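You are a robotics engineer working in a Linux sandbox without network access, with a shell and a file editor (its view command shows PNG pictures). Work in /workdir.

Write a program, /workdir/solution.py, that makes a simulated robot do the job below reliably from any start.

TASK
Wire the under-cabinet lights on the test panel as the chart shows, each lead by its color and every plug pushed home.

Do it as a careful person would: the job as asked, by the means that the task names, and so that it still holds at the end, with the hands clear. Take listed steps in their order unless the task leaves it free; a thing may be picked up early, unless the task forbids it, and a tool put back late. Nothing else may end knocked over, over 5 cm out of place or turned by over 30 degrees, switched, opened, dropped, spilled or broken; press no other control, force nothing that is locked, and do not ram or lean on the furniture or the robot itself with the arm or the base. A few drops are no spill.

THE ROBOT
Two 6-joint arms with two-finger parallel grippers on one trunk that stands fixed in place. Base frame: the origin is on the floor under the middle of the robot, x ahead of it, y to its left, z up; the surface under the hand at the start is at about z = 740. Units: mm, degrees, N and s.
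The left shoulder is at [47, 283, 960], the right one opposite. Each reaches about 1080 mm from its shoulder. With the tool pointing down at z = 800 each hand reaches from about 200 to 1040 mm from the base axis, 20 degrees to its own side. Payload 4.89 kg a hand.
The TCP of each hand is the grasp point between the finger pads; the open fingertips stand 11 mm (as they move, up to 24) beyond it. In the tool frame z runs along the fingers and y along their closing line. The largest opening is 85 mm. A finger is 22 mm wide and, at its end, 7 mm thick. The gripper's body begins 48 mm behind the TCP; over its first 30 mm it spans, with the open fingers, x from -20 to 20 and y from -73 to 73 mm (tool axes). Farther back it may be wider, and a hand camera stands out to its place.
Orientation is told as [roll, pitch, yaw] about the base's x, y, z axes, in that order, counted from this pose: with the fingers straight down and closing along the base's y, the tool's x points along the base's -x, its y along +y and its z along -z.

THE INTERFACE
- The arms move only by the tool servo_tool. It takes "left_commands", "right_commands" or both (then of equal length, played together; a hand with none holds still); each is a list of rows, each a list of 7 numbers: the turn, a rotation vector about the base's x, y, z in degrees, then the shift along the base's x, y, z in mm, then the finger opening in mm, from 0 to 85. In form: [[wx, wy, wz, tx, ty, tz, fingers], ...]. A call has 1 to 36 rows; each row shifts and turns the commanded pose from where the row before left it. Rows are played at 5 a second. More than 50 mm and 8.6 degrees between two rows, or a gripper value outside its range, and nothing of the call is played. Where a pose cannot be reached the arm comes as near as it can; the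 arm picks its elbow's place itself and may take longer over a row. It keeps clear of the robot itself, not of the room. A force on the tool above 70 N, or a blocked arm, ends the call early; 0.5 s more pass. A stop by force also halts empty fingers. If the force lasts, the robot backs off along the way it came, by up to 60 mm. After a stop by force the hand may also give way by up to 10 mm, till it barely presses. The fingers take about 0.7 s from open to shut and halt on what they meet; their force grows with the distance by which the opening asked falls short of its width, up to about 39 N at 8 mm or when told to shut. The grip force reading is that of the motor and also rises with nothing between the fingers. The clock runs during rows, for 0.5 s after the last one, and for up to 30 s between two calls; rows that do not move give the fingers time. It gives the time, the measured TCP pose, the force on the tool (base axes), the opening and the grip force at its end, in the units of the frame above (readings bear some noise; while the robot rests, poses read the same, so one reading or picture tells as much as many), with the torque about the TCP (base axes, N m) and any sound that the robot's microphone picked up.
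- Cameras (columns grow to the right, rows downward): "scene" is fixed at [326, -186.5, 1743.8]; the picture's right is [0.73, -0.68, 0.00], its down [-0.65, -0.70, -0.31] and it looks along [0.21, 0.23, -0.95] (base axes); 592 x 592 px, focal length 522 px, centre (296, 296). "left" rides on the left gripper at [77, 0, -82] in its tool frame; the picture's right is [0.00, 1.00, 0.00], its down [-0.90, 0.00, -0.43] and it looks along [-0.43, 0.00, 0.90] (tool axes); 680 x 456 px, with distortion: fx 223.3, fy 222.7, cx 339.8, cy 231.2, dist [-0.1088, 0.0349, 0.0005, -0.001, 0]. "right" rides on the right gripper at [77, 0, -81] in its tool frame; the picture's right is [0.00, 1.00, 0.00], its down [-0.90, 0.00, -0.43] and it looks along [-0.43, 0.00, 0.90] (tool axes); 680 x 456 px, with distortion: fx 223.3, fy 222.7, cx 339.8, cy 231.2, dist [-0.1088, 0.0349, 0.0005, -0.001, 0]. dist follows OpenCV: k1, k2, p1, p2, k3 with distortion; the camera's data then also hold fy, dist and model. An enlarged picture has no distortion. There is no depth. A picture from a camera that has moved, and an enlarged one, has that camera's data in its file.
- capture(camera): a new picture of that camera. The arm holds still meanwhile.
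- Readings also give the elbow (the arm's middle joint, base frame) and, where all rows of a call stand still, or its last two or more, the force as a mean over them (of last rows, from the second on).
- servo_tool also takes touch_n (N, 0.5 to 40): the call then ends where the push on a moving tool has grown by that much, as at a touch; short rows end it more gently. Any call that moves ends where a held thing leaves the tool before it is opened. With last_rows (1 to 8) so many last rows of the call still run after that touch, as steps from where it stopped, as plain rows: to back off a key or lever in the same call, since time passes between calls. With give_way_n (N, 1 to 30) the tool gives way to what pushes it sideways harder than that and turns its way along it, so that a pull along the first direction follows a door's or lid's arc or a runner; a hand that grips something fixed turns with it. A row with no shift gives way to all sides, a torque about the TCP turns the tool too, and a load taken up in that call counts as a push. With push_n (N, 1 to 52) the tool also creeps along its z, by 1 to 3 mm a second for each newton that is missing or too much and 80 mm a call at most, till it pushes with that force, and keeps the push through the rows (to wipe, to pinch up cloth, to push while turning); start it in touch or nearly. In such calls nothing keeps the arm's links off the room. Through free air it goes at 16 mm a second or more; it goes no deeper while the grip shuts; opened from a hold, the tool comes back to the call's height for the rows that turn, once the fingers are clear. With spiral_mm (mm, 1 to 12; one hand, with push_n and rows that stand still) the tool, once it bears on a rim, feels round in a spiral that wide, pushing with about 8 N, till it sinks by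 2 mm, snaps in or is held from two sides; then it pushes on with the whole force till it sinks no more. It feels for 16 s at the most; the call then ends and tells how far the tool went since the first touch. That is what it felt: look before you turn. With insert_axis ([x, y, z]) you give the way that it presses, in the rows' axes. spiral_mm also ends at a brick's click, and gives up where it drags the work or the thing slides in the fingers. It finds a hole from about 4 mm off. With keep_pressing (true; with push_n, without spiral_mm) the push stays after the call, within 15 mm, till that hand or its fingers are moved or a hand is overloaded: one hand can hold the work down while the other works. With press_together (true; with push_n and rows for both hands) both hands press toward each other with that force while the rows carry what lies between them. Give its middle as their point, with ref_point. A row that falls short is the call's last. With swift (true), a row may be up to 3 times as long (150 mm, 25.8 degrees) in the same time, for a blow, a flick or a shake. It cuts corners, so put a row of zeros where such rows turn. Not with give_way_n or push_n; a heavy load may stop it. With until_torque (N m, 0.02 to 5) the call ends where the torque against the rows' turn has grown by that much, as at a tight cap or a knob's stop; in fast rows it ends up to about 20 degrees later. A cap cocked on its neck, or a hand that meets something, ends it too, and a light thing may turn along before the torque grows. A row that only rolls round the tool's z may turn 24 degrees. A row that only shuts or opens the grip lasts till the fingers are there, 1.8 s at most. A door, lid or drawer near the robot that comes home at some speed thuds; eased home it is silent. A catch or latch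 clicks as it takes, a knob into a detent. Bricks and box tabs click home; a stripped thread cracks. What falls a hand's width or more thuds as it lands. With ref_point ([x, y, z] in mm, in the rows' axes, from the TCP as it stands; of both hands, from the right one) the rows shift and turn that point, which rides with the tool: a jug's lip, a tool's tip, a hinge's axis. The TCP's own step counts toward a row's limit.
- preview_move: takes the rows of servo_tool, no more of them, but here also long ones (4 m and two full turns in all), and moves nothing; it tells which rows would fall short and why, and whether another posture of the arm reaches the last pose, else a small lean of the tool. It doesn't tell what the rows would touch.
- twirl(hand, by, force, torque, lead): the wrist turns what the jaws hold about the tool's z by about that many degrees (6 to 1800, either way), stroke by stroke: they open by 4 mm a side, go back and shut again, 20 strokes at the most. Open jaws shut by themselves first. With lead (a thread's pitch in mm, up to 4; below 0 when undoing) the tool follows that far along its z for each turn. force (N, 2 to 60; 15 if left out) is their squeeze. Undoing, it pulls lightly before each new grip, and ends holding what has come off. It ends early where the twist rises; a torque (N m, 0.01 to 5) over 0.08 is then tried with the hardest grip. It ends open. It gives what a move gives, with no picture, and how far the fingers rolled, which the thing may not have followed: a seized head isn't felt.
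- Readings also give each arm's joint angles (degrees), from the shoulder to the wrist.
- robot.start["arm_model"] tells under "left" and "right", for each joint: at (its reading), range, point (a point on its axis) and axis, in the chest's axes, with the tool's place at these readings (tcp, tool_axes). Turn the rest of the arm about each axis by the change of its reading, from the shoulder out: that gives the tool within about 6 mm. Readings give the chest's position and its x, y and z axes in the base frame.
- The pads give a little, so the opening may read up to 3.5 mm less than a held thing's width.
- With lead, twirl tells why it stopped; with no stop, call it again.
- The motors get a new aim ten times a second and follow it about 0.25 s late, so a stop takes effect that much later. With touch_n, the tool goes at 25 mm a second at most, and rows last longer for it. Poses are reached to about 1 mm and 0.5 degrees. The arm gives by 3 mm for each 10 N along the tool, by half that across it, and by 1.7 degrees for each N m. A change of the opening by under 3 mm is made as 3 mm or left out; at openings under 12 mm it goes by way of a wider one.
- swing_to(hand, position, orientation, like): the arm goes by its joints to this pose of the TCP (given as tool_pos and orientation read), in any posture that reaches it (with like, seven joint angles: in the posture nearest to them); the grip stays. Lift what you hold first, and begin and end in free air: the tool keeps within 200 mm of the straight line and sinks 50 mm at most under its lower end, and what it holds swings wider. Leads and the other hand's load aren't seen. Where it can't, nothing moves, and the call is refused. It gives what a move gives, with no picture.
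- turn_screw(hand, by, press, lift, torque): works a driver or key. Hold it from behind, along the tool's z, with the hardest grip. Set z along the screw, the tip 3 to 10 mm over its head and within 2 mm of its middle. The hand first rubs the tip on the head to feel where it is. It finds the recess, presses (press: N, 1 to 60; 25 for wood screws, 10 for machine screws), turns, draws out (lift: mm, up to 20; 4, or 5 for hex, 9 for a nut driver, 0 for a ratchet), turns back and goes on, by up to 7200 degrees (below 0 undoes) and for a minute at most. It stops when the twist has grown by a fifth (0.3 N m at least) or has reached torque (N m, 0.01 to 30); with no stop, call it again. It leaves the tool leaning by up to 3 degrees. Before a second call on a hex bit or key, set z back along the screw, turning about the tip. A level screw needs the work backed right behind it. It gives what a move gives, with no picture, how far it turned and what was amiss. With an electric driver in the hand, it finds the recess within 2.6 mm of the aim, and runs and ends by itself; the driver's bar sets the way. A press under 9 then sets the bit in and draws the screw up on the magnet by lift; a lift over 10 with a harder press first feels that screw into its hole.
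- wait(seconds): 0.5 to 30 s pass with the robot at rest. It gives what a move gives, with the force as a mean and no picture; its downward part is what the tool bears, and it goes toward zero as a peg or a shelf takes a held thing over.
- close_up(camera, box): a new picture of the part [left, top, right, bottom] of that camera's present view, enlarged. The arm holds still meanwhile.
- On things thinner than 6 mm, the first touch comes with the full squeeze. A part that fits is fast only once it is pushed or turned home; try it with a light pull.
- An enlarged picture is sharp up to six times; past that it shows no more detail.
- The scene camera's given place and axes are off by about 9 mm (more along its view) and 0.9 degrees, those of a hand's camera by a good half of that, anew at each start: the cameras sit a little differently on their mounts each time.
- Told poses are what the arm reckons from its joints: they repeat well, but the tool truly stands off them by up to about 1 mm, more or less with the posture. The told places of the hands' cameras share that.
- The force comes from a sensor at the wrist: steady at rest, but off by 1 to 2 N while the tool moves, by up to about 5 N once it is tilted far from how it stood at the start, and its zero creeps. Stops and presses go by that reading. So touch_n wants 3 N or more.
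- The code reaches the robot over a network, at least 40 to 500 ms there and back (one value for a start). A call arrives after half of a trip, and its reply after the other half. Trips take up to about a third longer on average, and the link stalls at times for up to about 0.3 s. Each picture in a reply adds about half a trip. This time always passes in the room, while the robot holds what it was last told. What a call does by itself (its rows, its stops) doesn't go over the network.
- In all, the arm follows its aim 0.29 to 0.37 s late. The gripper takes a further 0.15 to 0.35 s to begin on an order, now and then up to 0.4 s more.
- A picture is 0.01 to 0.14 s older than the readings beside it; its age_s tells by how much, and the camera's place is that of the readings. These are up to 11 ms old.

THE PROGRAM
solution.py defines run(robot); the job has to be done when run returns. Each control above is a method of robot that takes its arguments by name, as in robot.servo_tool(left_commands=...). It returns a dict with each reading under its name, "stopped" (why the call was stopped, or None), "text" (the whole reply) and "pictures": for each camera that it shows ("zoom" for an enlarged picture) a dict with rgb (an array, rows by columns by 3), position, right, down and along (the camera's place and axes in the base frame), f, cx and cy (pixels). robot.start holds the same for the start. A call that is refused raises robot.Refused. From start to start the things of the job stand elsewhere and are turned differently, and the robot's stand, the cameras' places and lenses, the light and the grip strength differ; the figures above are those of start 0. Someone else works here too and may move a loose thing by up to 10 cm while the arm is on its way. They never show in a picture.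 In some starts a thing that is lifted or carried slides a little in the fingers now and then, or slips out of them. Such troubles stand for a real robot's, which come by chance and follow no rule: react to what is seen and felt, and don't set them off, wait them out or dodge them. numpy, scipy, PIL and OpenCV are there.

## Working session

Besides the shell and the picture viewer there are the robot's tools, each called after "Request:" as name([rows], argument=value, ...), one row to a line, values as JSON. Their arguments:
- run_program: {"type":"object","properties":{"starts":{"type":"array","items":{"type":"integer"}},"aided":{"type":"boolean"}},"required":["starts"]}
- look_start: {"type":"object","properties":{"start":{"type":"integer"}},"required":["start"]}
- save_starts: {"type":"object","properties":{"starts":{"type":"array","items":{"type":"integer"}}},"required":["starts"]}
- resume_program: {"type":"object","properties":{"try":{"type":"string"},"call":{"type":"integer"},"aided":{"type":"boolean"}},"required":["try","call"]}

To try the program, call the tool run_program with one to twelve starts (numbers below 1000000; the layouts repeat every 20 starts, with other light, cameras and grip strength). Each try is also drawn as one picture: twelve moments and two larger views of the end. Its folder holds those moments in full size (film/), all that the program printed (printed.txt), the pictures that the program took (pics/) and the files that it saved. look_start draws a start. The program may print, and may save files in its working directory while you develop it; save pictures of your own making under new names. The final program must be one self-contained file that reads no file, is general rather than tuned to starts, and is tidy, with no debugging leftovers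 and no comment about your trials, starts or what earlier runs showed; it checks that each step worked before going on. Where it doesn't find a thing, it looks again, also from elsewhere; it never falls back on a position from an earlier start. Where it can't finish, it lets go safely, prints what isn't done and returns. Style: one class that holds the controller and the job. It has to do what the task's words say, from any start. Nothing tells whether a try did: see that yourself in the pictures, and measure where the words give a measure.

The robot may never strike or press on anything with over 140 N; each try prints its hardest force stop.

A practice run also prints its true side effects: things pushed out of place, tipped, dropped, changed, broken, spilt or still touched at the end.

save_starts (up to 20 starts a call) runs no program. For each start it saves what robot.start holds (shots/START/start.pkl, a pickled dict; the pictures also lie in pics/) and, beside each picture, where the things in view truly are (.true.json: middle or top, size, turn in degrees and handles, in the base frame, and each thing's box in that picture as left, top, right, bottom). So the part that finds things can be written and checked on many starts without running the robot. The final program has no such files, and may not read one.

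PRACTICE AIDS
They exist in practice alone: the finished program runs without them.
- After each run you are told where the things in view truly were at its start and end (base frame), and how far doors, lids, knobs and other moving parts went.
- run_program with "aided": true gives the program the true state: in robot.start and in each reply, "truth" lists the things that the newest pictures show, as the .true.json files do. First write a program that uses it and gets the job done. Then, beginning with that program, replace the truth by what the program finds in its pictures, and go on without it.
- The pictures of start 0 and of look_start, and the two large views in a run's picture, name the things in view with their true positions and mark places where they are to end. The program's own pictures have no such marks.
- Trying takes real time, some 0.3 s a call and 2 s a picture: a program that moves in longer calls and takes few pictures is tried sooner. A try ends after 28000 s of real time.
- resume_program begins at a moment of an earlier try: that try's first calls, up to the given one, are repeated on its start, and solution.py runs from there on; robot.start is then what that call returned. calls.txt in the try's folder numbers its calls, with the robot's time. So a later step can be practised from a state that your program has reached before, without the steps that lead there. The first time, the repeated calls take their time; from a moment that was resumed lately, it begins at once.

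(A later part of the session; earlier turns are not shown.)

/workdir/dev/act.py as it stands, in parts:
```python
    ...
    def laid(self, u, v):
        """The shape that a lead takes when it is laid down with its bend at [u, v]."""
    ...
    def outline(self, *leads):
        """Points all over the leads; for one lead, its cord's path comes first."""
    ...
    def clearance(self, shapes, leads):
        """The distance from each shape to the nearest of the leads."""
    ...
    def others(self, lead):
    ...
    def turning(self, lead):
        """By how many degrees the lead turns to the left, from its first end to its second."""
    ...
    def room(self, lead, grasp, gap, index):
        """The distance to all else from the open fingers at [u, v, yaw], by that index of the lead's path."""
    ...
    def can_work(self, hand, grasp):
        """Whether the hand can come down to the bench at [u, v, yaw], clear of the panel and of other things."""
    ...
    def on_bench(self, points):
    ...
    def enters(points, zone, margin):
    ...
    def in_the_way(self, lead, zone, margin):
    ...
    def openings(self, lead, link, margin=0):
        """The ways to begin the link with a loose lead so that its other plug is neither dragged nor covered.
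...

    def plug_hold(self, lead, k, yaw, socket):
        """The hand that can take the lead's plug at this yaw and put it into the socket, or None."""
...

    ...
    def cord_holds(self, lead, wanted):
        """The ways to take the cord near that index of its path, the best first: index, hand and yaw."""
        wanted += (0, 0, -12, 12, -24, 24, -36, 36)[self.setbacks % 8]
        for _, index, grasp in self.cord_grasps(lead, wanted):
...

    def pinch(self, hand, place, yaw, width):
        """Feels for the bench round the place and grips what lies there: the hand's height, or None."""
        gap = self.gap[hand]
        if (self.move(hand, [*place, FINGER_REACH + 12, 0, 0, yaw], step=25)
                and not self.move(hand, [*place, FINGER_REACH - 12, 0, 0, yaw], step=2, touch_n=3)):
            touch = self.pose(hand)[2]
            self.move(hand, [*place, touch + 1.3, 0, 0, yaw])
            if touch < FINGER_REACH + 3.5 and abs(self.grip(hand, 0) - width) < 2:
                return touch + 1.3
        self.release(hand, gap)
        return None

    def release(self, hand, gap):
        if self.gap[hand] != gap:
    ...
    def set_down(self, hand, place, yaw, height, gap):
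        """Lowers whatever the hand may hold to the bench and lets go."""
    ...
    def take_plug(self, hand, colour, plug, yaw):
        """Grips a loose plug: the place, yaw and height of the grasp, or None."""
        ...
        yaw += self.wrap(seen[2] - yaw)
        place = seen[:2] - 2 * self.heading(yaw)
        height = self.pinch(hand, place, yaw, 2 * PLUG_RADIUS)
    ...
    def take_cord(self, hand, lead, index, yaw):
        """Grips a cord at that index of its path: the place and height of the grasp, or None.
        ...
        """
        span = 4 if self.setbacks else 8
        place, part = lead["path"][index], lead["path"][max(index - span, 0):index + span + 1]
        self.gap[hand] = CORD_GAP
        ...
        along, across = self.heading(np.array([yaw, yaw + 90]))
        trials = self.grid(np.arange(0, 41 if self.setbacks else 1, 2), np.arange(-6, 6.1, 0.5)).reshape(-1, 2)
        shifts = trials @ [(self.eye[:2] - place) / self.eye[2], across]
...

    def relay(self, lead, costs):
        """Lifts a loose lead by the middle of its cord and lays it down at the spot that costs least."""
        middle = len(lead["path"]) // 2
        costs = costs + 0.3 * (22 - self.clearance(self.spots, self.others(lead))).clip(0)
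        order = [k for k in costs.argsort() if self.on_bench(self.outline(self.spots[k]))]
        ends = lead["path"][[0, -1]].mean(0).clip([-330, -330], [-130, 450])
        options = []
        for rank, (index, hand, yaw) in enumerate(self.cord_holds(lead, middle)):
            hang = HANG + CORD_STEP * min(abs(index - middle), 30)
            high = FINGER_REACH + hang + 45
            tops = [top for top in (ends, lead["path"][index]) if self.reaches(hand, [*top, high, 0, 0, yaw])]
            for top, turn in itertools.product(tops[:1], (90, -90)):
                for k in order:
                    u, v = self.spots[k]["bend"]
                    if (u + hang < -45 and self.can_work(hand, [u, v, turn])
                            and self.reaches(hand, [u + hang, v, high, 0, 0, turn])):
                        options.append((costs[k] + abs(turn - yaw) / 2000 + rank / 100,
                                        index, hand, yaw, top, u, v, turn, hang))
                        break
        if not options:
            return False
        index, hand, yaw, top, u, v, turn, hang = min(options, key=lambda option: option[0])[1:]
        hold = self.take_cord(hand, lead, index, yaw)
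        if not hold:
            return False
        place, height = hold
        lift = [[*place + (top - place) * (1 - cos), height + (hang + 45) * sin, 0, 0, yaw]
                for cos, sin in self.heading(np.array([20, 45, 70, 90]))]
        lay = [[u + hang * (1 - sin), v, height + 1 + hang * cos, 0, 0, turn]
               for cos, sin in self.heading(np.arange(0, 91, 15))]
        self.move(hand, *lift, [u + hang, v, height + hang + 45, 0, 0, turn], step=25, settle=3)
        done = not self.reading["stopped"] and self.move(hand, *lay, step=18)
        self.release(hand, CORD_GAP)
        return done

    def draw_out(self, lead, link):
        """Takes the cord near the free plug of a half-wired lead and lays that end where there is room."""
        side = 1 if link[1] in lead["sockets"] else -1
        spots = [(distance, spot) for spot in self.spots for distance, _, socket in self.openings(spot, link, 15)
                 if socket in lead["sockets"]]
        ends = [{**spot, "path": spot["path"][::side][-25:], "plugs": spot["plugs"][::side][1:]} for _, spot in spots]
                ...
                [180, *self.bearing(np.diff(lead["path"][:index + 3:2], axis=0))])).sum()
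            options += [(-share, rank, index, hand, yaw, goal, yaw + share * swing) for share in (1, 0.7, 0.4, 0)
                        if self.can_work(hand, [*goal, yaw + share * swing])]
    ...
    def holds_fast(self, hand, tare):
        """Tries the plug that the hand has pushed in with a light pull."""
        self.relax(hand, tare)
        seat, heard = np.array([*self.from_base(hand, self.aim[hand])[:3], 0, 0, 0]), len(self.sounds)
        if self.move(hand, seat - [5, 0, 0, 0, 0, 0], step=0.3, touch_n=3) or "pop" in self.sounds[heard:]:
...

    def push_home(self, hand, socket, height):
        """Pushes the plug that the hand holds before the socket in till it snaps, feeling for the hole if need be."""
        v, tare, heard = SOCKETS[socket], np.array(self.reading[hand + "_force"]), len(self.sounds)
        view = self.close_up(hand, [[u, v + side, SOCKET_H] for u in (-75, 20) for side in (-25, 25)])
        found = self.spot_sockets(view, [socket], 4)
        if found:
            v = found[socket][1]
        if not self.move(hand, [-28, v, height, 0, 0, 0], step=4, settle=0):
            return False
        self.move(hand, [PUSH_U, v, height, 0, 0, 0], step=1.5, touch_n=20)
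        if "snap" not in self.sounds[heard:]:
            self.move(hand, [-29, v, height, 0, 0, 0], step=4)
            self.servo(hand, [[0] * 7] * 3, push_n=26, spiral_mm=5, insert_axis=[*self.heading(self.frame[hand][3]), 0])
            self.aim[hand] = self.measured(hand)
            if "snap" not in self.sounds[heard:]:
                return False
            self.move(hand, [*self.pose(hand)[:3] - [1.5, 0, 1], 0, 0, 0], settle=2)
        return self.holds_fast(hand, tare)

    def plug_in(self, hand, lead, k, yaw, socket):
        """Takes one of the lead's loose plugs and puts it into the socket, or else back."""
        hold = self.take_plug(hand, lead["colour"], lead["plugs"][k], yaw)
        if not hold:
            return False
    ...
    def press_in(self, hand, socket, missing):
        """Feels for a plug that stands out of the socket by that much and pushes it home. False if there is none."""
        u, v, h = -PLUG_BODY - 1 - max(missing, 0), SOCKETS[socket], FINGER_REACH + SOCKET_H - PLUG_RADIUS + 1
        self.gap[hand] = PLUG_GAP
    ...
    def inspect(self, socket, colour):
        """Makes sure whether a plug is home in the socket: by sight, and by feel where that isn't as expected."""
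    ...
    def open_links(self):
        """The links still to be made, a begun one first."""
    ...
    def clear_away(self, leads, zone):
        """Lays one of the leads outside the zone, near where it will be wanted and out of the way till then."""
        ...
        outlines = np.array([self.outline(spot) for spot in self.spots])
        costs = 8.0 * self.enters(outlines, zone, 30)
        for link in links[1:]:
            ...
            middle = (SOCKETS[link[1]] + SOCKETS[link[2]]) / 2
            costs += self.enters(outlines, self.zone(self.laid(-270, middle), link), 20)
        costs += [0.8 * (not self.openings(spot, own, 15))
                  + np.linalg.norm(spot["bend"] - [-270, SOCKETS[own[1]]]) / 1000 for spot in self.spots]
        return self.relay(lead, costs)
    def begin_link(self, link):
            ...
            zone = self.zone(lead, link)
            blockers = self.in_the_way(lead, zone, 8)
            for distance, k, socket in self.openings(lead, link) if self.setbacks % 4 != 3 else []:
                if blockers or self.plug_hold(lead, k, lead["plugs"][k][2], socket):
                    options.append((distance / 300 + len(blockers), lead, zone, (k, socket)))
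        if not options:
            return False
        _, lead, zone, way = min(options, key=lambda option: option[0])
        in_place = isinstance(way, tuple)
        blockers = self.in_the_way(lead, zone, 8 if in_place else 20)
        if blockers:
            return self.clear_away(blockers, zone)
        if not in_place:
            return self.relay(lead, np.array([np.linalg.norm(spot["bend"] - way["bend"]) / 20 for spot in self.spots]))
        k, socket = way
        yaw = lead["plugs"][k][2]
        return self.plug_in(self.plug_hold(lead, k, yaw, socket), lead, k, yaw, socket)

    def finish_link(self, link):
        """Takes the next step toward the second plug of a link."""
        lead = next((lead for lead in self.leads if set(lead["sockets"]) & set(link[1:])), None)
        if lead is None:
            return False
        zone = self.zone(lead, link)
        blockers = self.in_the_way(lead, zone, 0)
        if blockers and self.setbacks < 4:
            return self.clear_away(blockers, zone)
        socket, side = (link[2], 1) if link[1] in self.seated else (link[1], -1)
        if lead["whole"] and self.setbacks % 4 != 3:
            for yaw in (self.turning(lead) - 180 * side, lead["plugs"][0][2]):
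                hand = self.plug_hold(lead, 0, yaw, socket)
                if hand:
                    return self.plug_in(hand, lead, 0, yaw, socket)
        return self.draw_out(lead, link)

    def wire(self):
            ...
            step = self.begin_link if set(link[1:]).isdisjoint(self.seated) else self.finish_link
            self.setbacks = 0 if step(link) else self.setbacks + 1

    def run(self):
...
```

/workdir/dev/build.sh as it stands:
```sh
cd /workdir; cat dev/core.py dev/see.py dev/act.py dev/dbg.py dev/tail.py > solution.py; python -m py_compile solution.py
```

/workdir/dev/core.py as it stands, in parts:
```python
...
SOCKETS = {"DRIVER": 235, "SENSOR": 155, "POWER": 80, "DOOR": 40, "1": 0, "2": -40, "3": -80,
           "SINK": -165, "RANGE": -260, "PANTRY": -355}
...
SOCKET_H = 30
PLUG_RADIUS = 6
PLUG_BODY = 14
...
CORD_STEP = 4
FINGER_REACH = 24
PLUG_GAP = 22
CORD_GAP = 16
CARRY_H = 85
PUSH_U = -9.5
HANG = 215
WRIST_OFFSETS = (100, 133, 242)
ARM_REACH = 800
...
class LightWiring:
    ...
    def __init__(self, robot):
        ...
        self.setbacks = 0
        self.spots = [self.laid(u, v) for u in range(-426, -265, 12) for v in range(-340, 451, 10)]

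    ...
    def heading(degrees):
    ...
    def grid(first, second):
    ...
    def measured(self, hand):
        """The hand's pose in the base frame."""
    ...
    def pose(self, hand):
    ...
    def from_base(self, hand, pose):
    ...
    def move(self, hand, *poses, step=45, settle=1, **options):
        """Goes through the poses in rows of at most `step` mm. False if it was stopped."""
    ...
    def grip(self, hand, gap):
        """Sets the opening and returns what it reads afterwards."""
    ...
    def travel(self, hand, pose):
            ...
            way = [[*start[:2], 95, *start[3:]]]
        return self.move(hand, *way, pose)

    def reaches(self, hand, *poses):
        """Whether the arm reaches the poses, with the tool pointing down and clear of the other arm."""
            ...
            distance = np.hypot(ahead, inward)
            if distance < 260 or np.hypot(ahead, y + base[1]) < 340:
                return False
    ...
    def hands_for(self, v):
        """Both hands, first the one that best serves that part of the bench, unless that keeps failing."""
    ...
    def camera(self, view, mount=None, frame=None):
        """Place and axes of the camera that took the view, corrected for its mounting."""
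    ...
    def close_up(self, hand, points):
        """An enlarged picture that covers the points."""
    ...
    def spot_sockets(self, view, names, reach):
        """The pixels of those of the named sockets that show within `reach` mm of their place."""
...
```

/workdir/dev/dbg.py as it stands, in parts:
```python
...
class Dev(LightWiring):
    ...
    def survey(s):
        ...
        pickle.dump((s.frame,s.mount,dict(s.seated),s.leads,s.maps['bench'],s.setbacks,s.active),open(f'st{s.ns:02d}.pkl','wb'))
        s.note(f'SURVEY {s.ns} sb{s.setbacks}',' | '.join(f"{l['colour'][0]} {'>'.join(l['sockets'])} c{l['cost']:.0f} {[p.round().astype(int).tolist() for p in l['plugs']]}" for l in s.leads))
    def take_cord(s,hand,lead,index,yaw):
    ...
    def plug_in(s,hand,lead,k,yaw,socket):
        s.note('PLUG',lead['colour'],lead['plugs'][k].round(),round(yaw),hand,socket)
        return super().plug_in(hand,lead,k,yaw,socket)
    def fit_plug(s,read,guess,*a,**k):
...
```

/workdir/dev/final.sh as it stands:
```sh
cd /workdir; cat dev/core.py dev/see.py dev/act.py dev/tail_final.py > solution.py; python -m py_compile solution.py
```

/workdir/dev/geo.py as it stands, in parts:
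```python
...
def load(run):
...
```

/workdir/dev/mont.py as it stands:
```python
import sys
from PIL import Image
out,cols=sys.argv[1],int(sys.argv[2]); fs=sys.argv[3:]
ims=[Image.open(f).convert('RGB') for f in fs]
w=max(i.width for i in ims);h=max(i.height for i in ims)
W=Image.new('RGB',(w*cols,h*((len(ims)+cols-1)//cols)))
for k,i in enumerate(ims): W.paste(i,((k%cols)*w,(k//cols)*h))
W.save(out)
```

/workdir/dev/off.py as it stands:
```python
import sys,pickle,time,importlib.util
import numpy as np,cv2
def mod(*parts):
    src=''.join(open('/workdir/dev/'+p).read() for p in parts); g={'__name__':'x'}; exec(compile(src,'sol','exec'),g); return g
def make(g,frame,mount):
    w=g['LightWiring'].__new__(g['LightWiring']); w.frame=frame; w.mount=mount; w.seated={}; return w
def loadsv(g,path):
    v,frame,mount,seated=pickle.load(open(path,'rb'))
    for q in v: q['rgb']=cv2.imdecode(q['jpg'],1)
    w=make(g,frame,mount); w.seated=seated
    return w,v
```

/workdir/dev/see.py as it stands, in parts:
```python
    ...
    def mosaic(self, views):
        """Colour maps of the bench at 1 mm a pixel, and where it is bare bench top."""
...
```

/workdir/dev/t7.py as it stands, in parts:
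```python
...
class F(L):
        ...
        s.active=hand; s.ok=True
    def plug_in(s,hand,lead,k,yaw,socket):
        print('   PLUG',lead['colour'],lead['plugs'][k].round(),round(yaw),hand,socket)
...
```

View /tmp/m.png

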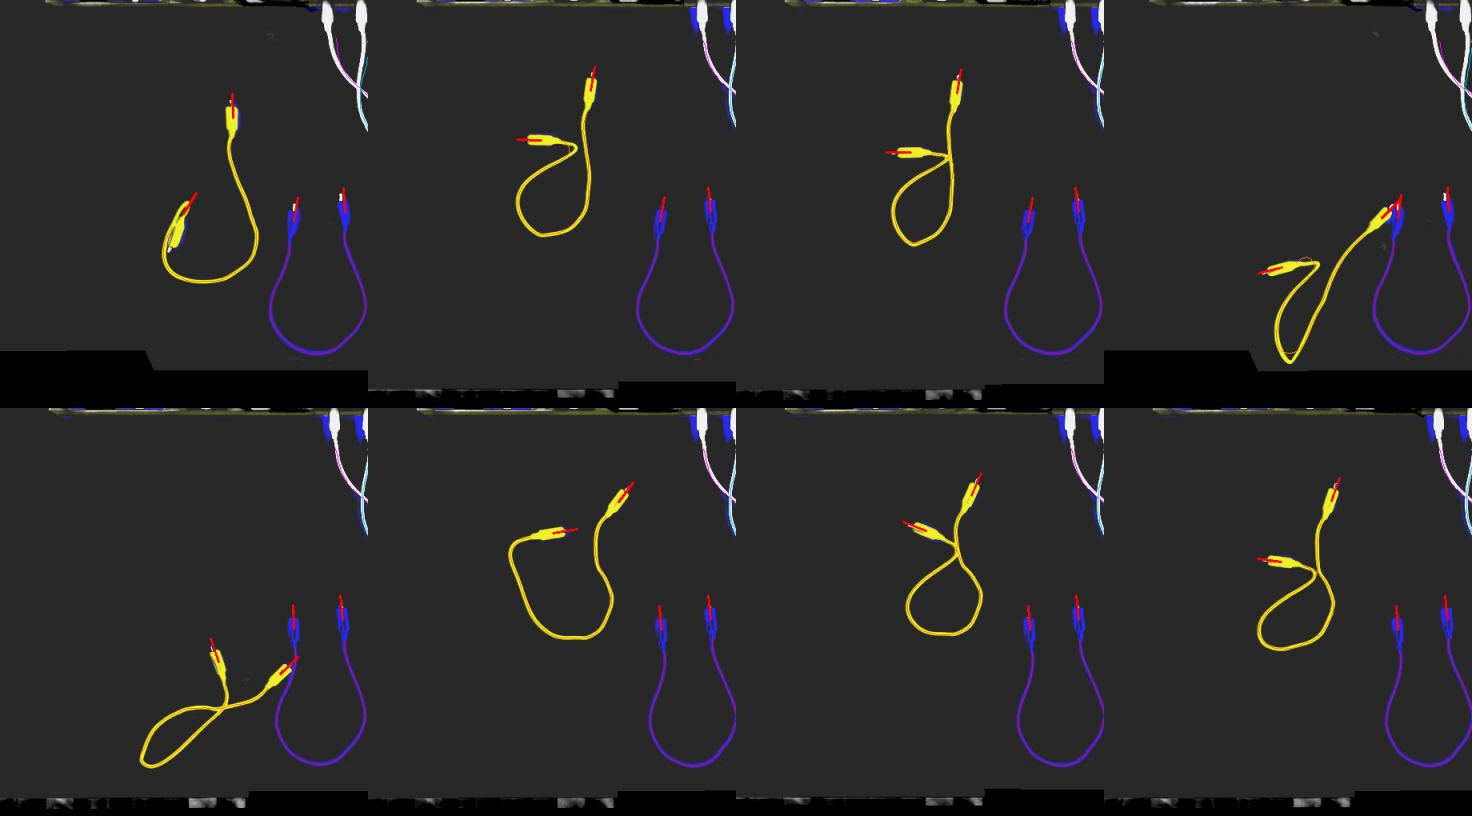

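```bash
cd /workdir && mkdir -p dev/v2 && cp dev/core.py dev/see.py dev/act.py dev/dbg.py dev/v2/ && python - <<'E'
import re
def sub(path, pairs):
    s=open(path).read()
    for a,b in pairs:
        assert s.count(a)==1,(path,a,s.count(a))
        s=s.replace(a,b)
    open(path,'w').write(s)
sub('dev/core.py',[
("PUSH_U = -9.5\nHANG = 215\n","PUSH_U = -11.5\nTILTS = (0, 14, 7, -7, 20)\nHANG = 211\n"),
("        self.setbacks = 0\n","        self.setbacks = self.delays = self.layings = 0\n"),
("range(-426, -265, 12)","range(-426, -305, 12)"),
("        return self.move(hand, *way, pose)\n","        arrived = self.move(hand, *way, pose)\n        self.aim[hand] = self.measured(hand)\n        return arrived\n"),
("if distance < 260 or","if distance < 280 or"),
])
s=open('dev/act.py').read()
def method(name,new):
    global s
    m=re.search(r'    def '+name+r'\(.*?(?=\n    def |\n    @static|\n    # ---|\Z)',s,re.S)
    s=s[:m.start()]+new.strip('\n')+'\n'+s[m.end():]
method('plug_hold','''
    def rough_openings(self, lead, link):
        """The ways to begin the link with a lead that keeps a bad shape: each plug into the socket on its side."""
        sockets = [link[1] if plug[1] > lead["path"][:, 1].mean() else link[2] for plug in lead["plugs"]]
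        return [(150 + np.hypot(plug[0], plug[1] - SOCKETS[socket]) / 2 + abs(plug[2]), k, socket)
                for k, (plug, socket) in enumerate(zip(lead["plugs"], sockets))]

    def plug_hold(self, lead, k, socket, yaw):
        """The hand that can take the lead's plug and put it into the socket, with its yaw, or None.

        It keeps to the given yaw where it can; whole turns from that twist the cord.
        """
        plug = lead["plugs"][k]
        index = 0 if k == 0 and not lead["sockets"] else len(lead["path"]) - 1
        if self.room(lead, plug, PLUG_GAP, index) > 3:
            for turn in sorted(plug[2] + [-360, 0, 360], key=lambda turn: abs(turn - yaw)):
                for hand in self.hands_for(SOCKETS[socket]):
                    if (self.can_work(hand, [*plug[:2], turn])
                            and self.reaches(hand, [-30, SOCKETS[socket], 50, 0, 0, 0])):
                        return hand, turn
        return None
''')
method('pinch','''
    def pinch(self, hand, place, yaw, width):
        """Feels for the bench round the place and grips what lies there: the hand's height, or None."""
        gap = self.gap[hand]
        if (self.move(hand, [*place, FINGER_REACH + 12, 0, 0, yaw], step=25)
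                and not self.move(hand, [*place, FINGER_REACH - 12, 0, 0, yaw], step=2, touch_n=3)):
            touch = self.pose(hand)[2]
            self.move(hand, [*place, touch + width / 12, 0, 0, yaw])
            if touch < FINGER_REACH + 3.5 and abs(self.grip(hand, 0) - width) < 2:
                return self.pose(hand)[2]
        self.release(hand, gap)
        return None
''')
method('relay','''
    def relay(self, lead, costs):
        """Lifts a loose lead by the middle of its cord and lays it down at the spot that costs least.

        The plugs come down on a gentle slope and are drawn along, since a plug that is set on its tip kinks the cord.
        """
        middle = len(lead["path"]) // 2
        gaps = self.clearance(self.spots, self.others(lead))
        costs = costs + 0.3 * (22 - gaps).clip(0) + 12 * (gaps < 6)
        order = [k for k in costs.argsort() if self.on_bench(self.outline(self.spots[k]))]
        ends = lead["path"][[0, -1]].mean(0).clip([-330, -330], [-130, 450])
        options = []
        for rank, (index, hand, yaw) in enumerate(self.cord_holds(lead, middle)):
            longer = HANG + 10 + CORD_STEP * min(abs(index - middle), 25)
            high = FINGER_REACH + longer + 40
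            tops = [top for top in (ends, lead["path"][index]) if self.reaches(hand, [*top, high, 0, 0, yaw])]
            for top, turn in itertools.product(tops[:1], (90, -90)):
                for k in order:
                    u, v = self.spots[k]["bend"]
                    start = min(u + longer + 70, -52)
                    if (start - u > longer + 25 and self.can_work(hand, [u - 12, v, turn])
                            and self.reaches(hand, [start, v, high, 0, 0, turn])):
                        options.append((costs[k] + abs(turn - yaw) / 2000 + rank / 100,
                                        index, hand, yaw, top, start, u, v, turn, longer))
                        break
        if not options:
            return False
        index, hand, yaw, top, start, u, v, turn, longer = min(options, key=lambda option: option[0])[1:]
        hold = self.take_cord(hand, lead, index, yaw)
        if not hold:
            return False
        (place, height), shorter = hold, 2 * HANG - longer
        lift = [[*place + (top - place) * (1 - cos), height + (longer + 40) * sin, 0, 0, yaw]
                for cos, sin in self.heading(np.array([20, 45, 70, 90]))]
        lay = [[u + 0.92 * shorter * (1 - sin), v, height + 1.5 + shorter * cos, 0, 0, turn]
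               for cos, sin in self.heading(np.arange(0, 91, 15))]
        done = (self.move(hand, *lift, [start, v, height + longer + 40, 0, 0, turn], step=25, settle=3)
                and self.move(hand, [start, v, height + longer + 10, 0, 0, turn], *lay, step=18))
        self.release(hand, CORD_GAP)
        return done
''')
method('push_home','''
    def push_home(self, hand, socket, height):
        """Pushes the plug that the hand took at that height into the socket till it snaps.

        A plug on a bent cord may have lain aslant, so a push that jams is made again with the hand tilted.
        """
        v = SOCKETS[socket]
        view = self.close_up(hand, [[u, v + side, SOCKET_H] for u in (-75, 20) for side in (-25, 25)])
        v = self.spot_sockets(view, [socket], 4).get(socket, [0, v])[1]
        for tilt in TILTS:
            cos, sin = self.heading(tilt)
            drop = height - PLUG_RADIUS - PLUG_BODY * abs(sin)
            before, home = ([u - drop * sin, v, SOCKET_H + drop * cos, 0, -tilt, 0] for u in (-31, PUSH_U))
            if not self.move(hand, before, step=4, settle=2):
                return False
            tare, heard = np.array(self.reading[hand + "_force"]), len(self.sounds)
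            self.move(hand, home, step=1.5, touch_n=20)
            if "snap" in self.sounds[heard:]:
                return self.holds_fast(hand, tare)
            self.move(hand, before, step=4)
            self.aim[hand] = self.measured(hand)
        return False
''')
method('plug_in','''
    def plug_in(self, lead, k, socket, hand, yaw):
        """Takes one of the lead's loose plugs and puts it into the socket, or else back."""
        hold = self.take_plug(hand, lead["colour"], lead["plugs"][k], yaw)
        if not hold:
            return False
        (place, yaw, height), v = hold, SOCKETS[socket]
        way = [[*place, CARRY_H, 0, 0, yaw], [-47, v, CARRY_H, 0, 0, 0],
               [-39, v, height + SOCKET_H - PLUG_RADIUS, 0, 0, 0]]
        if self.move(hand, *way, step=22, settle=2) and self.push_home(hand, socket, height):
            self.release(hand, PLUG_GAP)
            self.seated[socket] = lead["colour"]
            return True
        u, v, h, _, _, turn = self.pose(hand)
        self.move(hand, [min(u, -47), v, h, 0, 0, turn], [min(u, -47), v, CARRY_H, 0, 0, turn], step=10)
        self.set_down(hand, place, yaw, height, PLUG_GAP)
        return self.inspect(socket, lead["colour"])
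''')
method('finish_link','''
    def finish_link(self, link):
        """Takes the next step toward the second plug of a link."""
        lead = next((lead for lead in self.leads if set(lead["sockets"]) & set(link[1:])), None)
        if lead is None:
            return False
        zone = self.zone(lead, link)
        blockers = self.in_the_way(lead, zone, 0)
        if blockers and self.delays < 4:
            return self.clear_away(blockers, zone)
        socket, side = (link[2], 1) if link[1] in self.seated else (link[1], -1)
        if lead["whole"] and self.setbacks % 4 != 3:
            hold = self.plug_hold(lead, 0, socket, self.turning(lead) - 180 * side)
            if hold:
                return self.plug_in(lead, 0, socket, *hold)
        return self.draw_out(lead, link)
''')
open('dev/act.py','w').write(s)
sub('dev/act.py',[
("(0, 0, -12, 12, -24, 24, -36, 36)[self.setbacks % 8]","(0, 0, -4, 4, -8, 8, -14, 14)[self.setbacks % 8]"),
("place = seen[:2] - 2 * self.heading(yaw)","place = seen[:2] - 4 * self.heading(yaw)"),
("        span = 4 if self.setbacks else 8\n","        span, rise, aside = (2, 40, 12) if self.setbacks else (8, 0, 6)\n"),
("trials = self.grid(np.arange(0, 41 if self.setbacks else 1, 2), np.arange(-6, 6.1, 0.5)).reshape(-1, 2)","trials = self.grid(np.arange(0, rise + 1, 2), np.arange(-aside, aside + 0.1, 0.5)).reshape(-1, 2)"),
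("seat, heard = np.array([*self.from_base(hand, self.aim[hand])[:3], 0, 0, 0]), len(self.sounds)","seat, heard = self.from_base(hand, self.aim[hand]), len(self.sounds)"),
("            options += [(-share,","            swing += (0, 0, 60, -60)[self.delays % 4]\n            options += [(-share,"),
("u, v, h = -PLUG_BODY - 1 - max(missing, 0)","u, v, h = -PLUG_BODY - 2 - max(missing, 0)"),
("costs = 8.0 * self.enters(outlines, zone, 30)","costs = 6.0 * self.enters(outlines, zone, 8) + 3.0 * self.enters(outlines, zone, 30)"),
("self.laid(-270, middle)","self.laid(-306, middle)"),
("[-270, SOCKETS[own[1]]]","[-306, SOCKETS[own[1]]]"),
("""            blockers = self.in_the_way(lead, zone, 8)
            for distance, k, socket in self.openings(lead, link) if self.setbacks % 4 != 3 else []:
                if blockers or self.plug_hold(lead, k, lead["plugs"][k][2], socket):
                    options.append((distance / 300 + len(blockers), lead, zone, (k, socket)))
        if not options:
            return False
        _, lead, zone, way = min(options, key=lambda option: option[0])
        in_place = isinstance(way, tuple)
        blockers = self.in_the_way(lead, zone, 8 if in_place else 20)
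        if blockers:
            return self.clear_away(blockers, zone)
        if not in_place:
            return self.relay(lead, np.array([np.linalg.norm(spot["bend"] - way["bend"]) / 20 for spot in self.spots]))
        k, socket = way
        yaw = lead["plugs"][k][2]
        return self.plug_in(self.plug_hold(lead, k, yaw, socket), lead, k, yaw, socket)
""","""            blockers = self.in_the_way(lead, zone, 8) if patient else []
            ways = self.openings(lead, link) + (self.rough_openings(lead, link) if self.layings > 1 else [])
            for distance, k, socket in ways if self.setbacks % 4 != 3 else []:
                hold = self.plug_hold(lead, k, socket, 0)
                if blockers or hold:
                    options.append((distance / 300 + len(blockers), lead, zone, blockers, (k, socket, *(hold or ()))))
        if not options:
            return False
        _, lead, zone, blockers, way = min(options, key=lambda option: option[0])
        if blockers:
            return self.clear_away(blockers, zone)
        if isinstance(way, tuple):
            return self.plug_in(lead, *way)
        self.layings += 1
        return self.relay(lead, np.array([np.linalg.norm(spot["bend"] - way["bend"]) / 20 for spot in self.spots]))
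"""),
("""        options = []
        for lead in leads:
            for (distance, spot), crowd in zip(homes, crowding):
                zone = self.zone(spot, link)
                cost = 1.2 + distance / 300 + crowd + len(self.in_the_way(lead, zone, 20))
                options.append((cost + np.linalg.norm(lead["path"].mean(0) - spot["bend"]) / 3000, lead, zone, spot))
""","""        patient, options = self.delays < 8, []
        for lead in leads:
            for (distance, spot), crowd in zip(homes, crowding):
                zone = self.zone(spot, link)
                blockers = self.in_the_way(lead, zone, 20) if patient else []
                cost = 1.2 + distance / 300 + crowd + np.linalg.norm(lead["path"].mean(0) - spot["bend"]) / 3000
                options.append((cost + len(blockers), lead, zone, blockers, spot))
"""),
("""            self.setbacks = 0 if step(link) else self.setbacks + 1
""","""            count = len(self.seated)
            self.setbacks = 0 if step(link) else self.setbacks + 1
            self.delays += 1
            if len(self.seated) != count:
                self.delays = self.layings = 0
"""),
])
sub('dev/dbg.py',[
("def plug_in(s,hand,lead,k,yaw,socket):","def plug_in(s,lead,k,socket,hand,yaw):"),
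("super().plug_in(hand,lead,k,yaw,socket)","super().plug_in(lead,k,socket,hand,yaw)"),
("sb{s.setbacks}'","sb{s.setbacks} d{s.delays} l{s.layings}'"),
])
sub('dev/t7.py',[("def plug_in(s,hand,lead,k,yaw,socket):","def plug_in(s,lead,k,socket,hand,yaw):")])
E
awk 'length>120{print FILENAME": "FNR}' dev/core.py dev/act.py; python dev/t7.py runs/010_start{28,29,34}/sv01.pkl 2>&1 | grep -v '^      ' | head -70
```

```text
runs/010_start28/sv01.pkl
   relay yellow [-299.  -87.] 47 left -97 -306 390
   PLUG white [-128. -383.   17.] 17 right PANTRY
   PLUG white [-158. -305.   23.] 23 right 3
   relay white [-232.   22.] 47 left -67 -306 -30
   PLUG white [-141    3    0] 0 left 1
   PLUG white [-141  -63    0] 0 right RANGE
   relay white [-228.  278.] 47 left -96 -366 -20
   PLUG white [-201   13    0] 0 left 2
   PLUG white [-201  -53    0] 0 right SINK
   relay black [-252.  108.] 46 left -89 -426 40
   PLUG yellow [-141  423    0] 0 left SENSOR
   PLUG yellow [-141  357    0] 0 left DOOR
   PLUG black [-261    7    0] 0 left POWER
   PLUG black [-261   73    0] 0 left DRIVER
runs/010_start29/sv01.pkl
   relay white [-276.  -79.] 47 left -50 -306 350
   relay yellow [-233. -108.] 47 right -112 -378 -70
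   PLUG white [ -96. -375.  -13.] -13 right PANTRY
   PLUG white [ -82. -292.   -9.] -9 right 3
   relay yellow [-378.  -72.] 47 right -88 -426 -60
   relay yellow [-426.  -62.] 47 right -88 -426 -60
   relay yellow [-426.  -62.] 47 right -88 -426 -60
   relay yellow [-426.  -62.] 47 right -88 -426 -60
   relay yellow [-426.  -62.] 47 right -88 -426 -60
   relay yellow [-426.  -62.] 47 right -88 -426 -60
   relay yellow [-426.  -62.] 47 right -88 -426 -60
   relay yellow [-426.  -62.] 47 right -88 -426 -60
   relay yellow [-426.  -62.] 47 right -88 -426 -60
   relay yellow [-426.  -62.] 47 right -88 -426 -60
   relay yellow [-426.  -62.] 47 right -88 -426 -60
   relay yellow [-426.  -62.] 47 right -88 -426 -60
   relay yellow [-426.  -62.] 47 right -88 -426 -60
   relay yellow [-426.  -62.] 47 right -88 -426 -60
   relay yellow [-426.  -62.] 47 right -88 -426 -60
   relay yellow [-426.  -62.] 47 right -88 -426 -60
   relay yellow [-426.  -62.] 47 right -88 -426 -60
   relay yellow [-426.  -62.] 47 right -88 -426 -60
   relay yellow [-426.  -62.] 47 right -88 -426 -60
   relay yellow [-426.  -62.] 47 right -88 -426 -60
   relay yellow [-426.  -62.] 47 right -88 -426 -60
runs/010_start34/sv01.pkl
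   relay white [-232. -247.] 47 left -117 -306 400
   relay yellow [-270. -121.] 47 right -117 -426 -230
   PLUG white [-68. -23.   1.] 1 right 3
   PLUG white [ -64. -107.    1.] 1 right PANTRY
   relay white [-256.  243.] 47 left -63 -306 -20
   PLUG white [-141   13    0] 0 left 1
   PLUG white [-141  -53    0] 0 right RANGE
   relay white [-306.  398.] 47 left -88 -366 -10
   PLUG white [-201   23    0] 0 left 2
   PLUG white [-201  -43    0] 0 right SINK
   relay black [-266.  127.] 46 left -100 -306 240
   PLUG yellow [-261 -263    0] 0 left DOOR
   PLUG yellow [-261 -197    0] 0 left SENSOR
   PLUG black [-141  273    0] 0 left DRIVER
   PLUG black [-141  207    0] 0 left POWER
```

```bash
cd /workdir && cat > dev/t7.py <<'E'
# crude planner test: saved survey, motions replaced by their ideal results
import sys; sys.path.insert(0,'dev')
from off import *
from multiprocessing import Pool
g=mod('core.py','see.py','act.py'); L=g['LightWiring']; S=g['SOCKETS']
class R: pass
class F(L):
    def take_cord(s,hand,lead,index,yaw):
        fr=sys._getframe(1); LL=fr.f_locals
        if fr.f_code.co_name=='relay':
            u,v=LL['u'],LL['v']; s.leads=[l for l in s.leads if l is not lead]+[{**s.laid(u,v),'colour':lead['colour']}]
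            s.out.append(f"{'H' if sys._getframe(2).f_code.co_name=='begin_link' else 'R'}{lead['colour'][0]}({u},{v})")
        else: s.out.append('DRAW')
        s.active=hand; s.ok=True
    def plug_in(s,lead,k,socket,hand,yaw):
        s.out.append(socket)
        s.seated[socket]=lead['colour']; rear=np.array([-38,S[socket]])
        if lead['sockets']:
            a,b=S[lead['sockets'][0]],S[socket]; d=.44*np.sqrt(376**2-(a-b)**2); t=np.linspace(0,np.pi,94)
            new={**lead,'path':np.c_[-38-d*np.sin(t),a+(b-a)*(1-np.cos(t))/2],'sockets':lead['sockets']+[socket],'plugs':[]}
        else:
            p=lead['path'][::-1] if k else lead['path']; w=(1-np.arange(len(p))/50).clip(0)[:,None]
            new={**lead,'path':p+w*(rear-p[0]),'sockets':[socket],'plugs':[lead['plugs'][1-k]]}
        s.leads=[l for l in s.leads if l is not lead]+[new]; s.ok=True; s.active=hand
def one(f):
    w0,v=loadsv(g,f); r=R(); n=f.split('start')[1].split('/')[0]; r.start=pickle.load(open(f'shots/{int(n)%20}/start.pkl','rb'))
    w=F(r); w.frame,w.mount=w0.frame,w0.mount; w.out=[]
    w.eye=w.camera(v[0])[0]; w.maps=w.mosaic(v); eye=w.camera(v[0])[0]; w.leads=[l for c in g['COLOURS'] for l in w.find_leads(w.maps,c,eye)]
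    for _ in range(35):
        if not w.open_links(): break
        link=w.open_links()[0]; w.ok=False; c=len(w.seated)
        (w.begin_link if set(link[1:]).isdisjoint(w.seated) else w.finish_link)(link)
        w.setbacks=0 if w.ok else w.setbacks+1; w.delays+=1
        if not w.ok: w.out.append('!')
        if len(w.seated)!=c: w.delays=w.layings=0
    return f"{int(n)%20} x{w.frame['left'][0]:.0f} n{len(w.out)-10} "+' '.join(w.out)
if __name__=='__main__':
    with Pool(4) as p:
        for o in p.imap(one,sys.argv[1:]): print(o,flush=True)
E
nproc; time python dev/t7.py runs/008_start{3,5}/sv01.pkl runs/009*/sv01.pkl runs/010*/sv01.pkl
```

```text
2
3 x670 n6 Rw(-330,-10) Ry(-306,300) PANTRY 3 1 RANGE Hw(-366,-10) 2 SINK Rb(-306,450) Hy(-306,180) SENSOR DOOR Hb(-306,260) DRIVER POWER
5 x770 n7 Ry(-414,80) Rw(-426,-150) 3 PANTRY Hw(-318,-40) 1 RANGE Hw(-378,-210) SINK 2 Rb(-306,340) Hy(-306,180) SENSOR DOOR Hb(-306,260) DRIVER POWER
0 x669 n6 Ry(-306,280) PANTRY 3 Hw(-306,-30) 1 RANGE Hw(-354,0) 2 SINK Rb(-306,430) Hy(-306,180) SENSOR DOOR Hb(-306,260) DRIVER POWER
1 x720 n6 Rw(-330,-10) Ry(-342,400) PANTRY 3 1 RANGE Hw(-354,0) 2 SINK Rb(-426,20) Hy(-306,180) SENSOR DOOR Hb(-306,260) DRIVER POWER
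2 x669 n7 Rw(-306,300) Ry(-354,440) PANTRY 3 Rb(-414,-230) Hw(-306,20) 1 RANGE Hw(-354,0) 2 SINK Hy(-306,180) SENSOR DOOR Hb(-306,260) DRIVER POWER
4 x668 n6 Rw(-342,-20) Ry(-318,240) PANTRY 3 1 RANGE Hw(-366,-20) 2 SINK Rb(-306,390) Hy(-306,180) SENSOR DOOR Hb(-306,260) DRIVER POWER
6 x770 n6 Rw(-342,-30) Ry(-306,430) PANTRY 3 1 RANGE Hw(-366,-30) 2 SINK Rb(-426,20) Hy(-306,180) SENSOR DOOR Hb(-306,260) DRIVER POWER
7 x670 n6 Rw(-306,10) Ry(-318,300) PANTRY 3 1 RANGE Hw(-402,0) 2 SINK Rb(-306,450) Hy(-306,180) SENSOR DOOR Hb(-306,260) DRIVER POWER
8 x669 n6 Ry(-306,390) PANTRY 3 Hw(-306,-30) 1 RANGE Hw(-366,-20) 2 SINK Rb(-426,20) Hy(-306,180) SENSOR DOOR Hb(-306,260) DRIVER POWER
9 x670 n25 Rw(-306,350) Ry(-378,-70) PANTRY 3 Ry(-426,-60) Ry(-426,-60) Ry(-426,-60) Ry(-426,-60) Ry(-426,-60) Ry(-426,-60) Ry(-426,-60) Ry(-426,-60) Hw(-366,170) Hw(-366,170) 1 Rb(-414,-230) Ry(-330,-340) DRAW DRAW DRAW DRAW DRAW DRAW DRAW DRAW DRAW DRAW DRAW DRAW DRAW DRAW DRAW DRAW DRAW DRAW
10 x669 n6 Ry(-306,320) Rw(-306,10) PANTRY 3 1 RANGE Hw(-354,0) 2 SINK Rb(-426,20) Hy(-306,180) SENSOR DOOR Hb(-306,260) DRIVER POWER
11 x669 n6 Rw(-390,-270) Ry(-318,450) 3 PANTRY RANGE 1 Hw(-366,-20) 2 SINK Rb(-426,20) Hy(-306,180) SENSOR DOOR Hb(-306,260) DRIVER POWER
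12 x720 n7 Rw(-414,-270) Ry(-366,310) 3 PANTRY Hw(-306,0) 1 RANGE Hw(-378,-210) SINK 2 Rb(-306,450) Hy(-306,180) SENSOR DOOR Hb(-306,260) DRIVER POWER
13 x670 n7 Rw(-306,390) Ry(-426,140) PANTRY 3 Rb(-414,-230) Hw(-306,20) 1 RANGE Hw(-354,0) 2 SINK Hy(-306,180) SENSOR DOOR Hb(-402,100) POWER DRIVER
14 x670 n6 Rw(-306,400) Ry(-426,-230) 3 PANTRY Hw(-306,-20) 1 RANGE Hw(-366,-10) 2 SINK Rb(-306,240) Hy(-306,60) DOOR SENSOR DRIVER POWER
15 x670 n7 Rw(-318,0) Ry(-306,410) Hw(-306,-340) PANTRY 3 1 RANGE Hw(-354,0) 2 SINK Rb(-426,20) Hy(-306,180) SENSOR DOOR Hb(-306,260) DRIVER POWER
16 x770 n6 Rw(-306,10) Ry(-306,300) PANTRY 3 1 RANGE Hw(-354,0) 2 SINK Rb(-378,430) Hy(-306,180) SENSOR DOOR Hb(-306,260) DRIVER POWER
17 x720 n7 Rw(-378,180) Ry(-390,450) PANTRY 3 Rb(-414,-230) Hw(-306,20) 1 RANGE Hw(-354,0) 2 SINK Hy(-306,180) SENSOR DOOR Hb(-306,260) DRIVER POWER
18 x720 n7 Rw(-330,-320) Ry(-390,360) Rw(-378,-60) PANTRY 3 Rb(-366,-310) 1 RANGE Hw(-354,0) 2 SINK Hy(-306,180) SENSOR DOOR Hb(-306,230) DRIVER POWER
19 x719 n8 Rw(-390,100) Ry(-330,440) Rb(-426,-290) Hw(-306,-60) 3 PANTRY Hw(-306,20) 1 RANGE Hw(-354,0) 2 SINK Hy(-306,180) SENSOR DOOR Hb(-402,90) POWER DRIVER
real	1m20.053s
user	2m26.299s
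sys	0m1.677s
```

```bash
cd /workdir && cp runs/010_start29/sv01.png /tmp/m.png; grep -v '^  ' runs/010_start29/log.txt | grep 'RELAY\|PLUG' | cut -c1-120
```

```text
70 RELAY white [-276.  -79.] 0 left -50 to [-294, 350] -90
111 RELAY yellow [-225.  -83.] 0 left -117 to [-378, -70] -90
146 PLUG white [ -96. -373.  -13.] -13 right PANTRY
186 PLUG white [ -82. -292.   -9.] -9 right 3
222 RELAY yellow [-383.  -78.] 0 right -88 to [-318, 170] -90
258 RELAY white [-297.  156.] 9 right -45 to [-354, -270] -90
303 RELAY black [-273.   25.] 0 left -69 to [-282, 250] -90
365 RELAY white [-337. -223.] 0 right -120 to [-270, 10] -90
411 RELAY white [-320.   66.] 0 left -69 to [-270, 10] -90
425 RELAY white [-318.   59.] 0 left -75 to [-270, 10] -90
438 RELAY white [-270.   27.] -12 right -10 to [-318, 10] -90
479 RELAY white [-306.   70.] 0 left -140 to [-270, 10] -90
519 PLUG white [-129.   53.   57.] 57 left 1
555 PLUG white [-110.  -29.  -43.] -43 right RANGE
599 RELAY white [-301.  351.] 0 left -93 to [-354, 0] -90
640 PLUG white [-188.   34.   -9.] -9 left 2
679 PLUG white [-149.  -70.  -29.] -29 right SINK
721 RELAY yellow [-360.  241.] 0 left -110 to [-270, 70] -90
762 PLUG yellow [-102.   42.    5.] 5 left DOOR
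800 PLUG yellow [-98. 105.   3.] 3 left SENSOR
838 PLUG black [-112.  284.   -5.] -5 left DRIVER
875 PLUG black [-118.  208.   -1.] -1 left POWER
```

View /tmp/m.png

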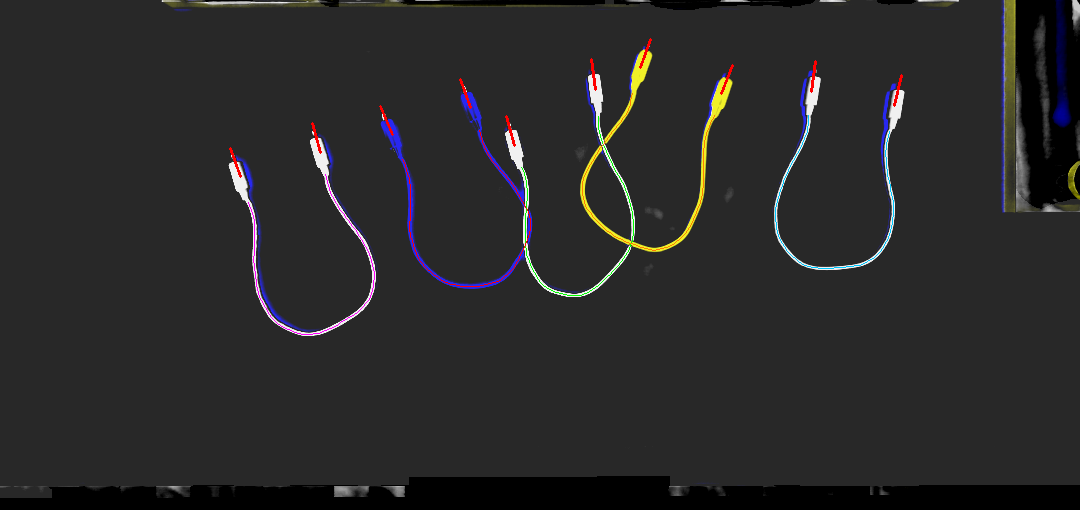

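```bash
cd /workdir && python dev/mont.py /tmp/m.png 3 shots/{9,5,14,2,12,16}/pics/000_scene.png 2>&1 || ls shots/9/pics
```

```text
(no output)
```

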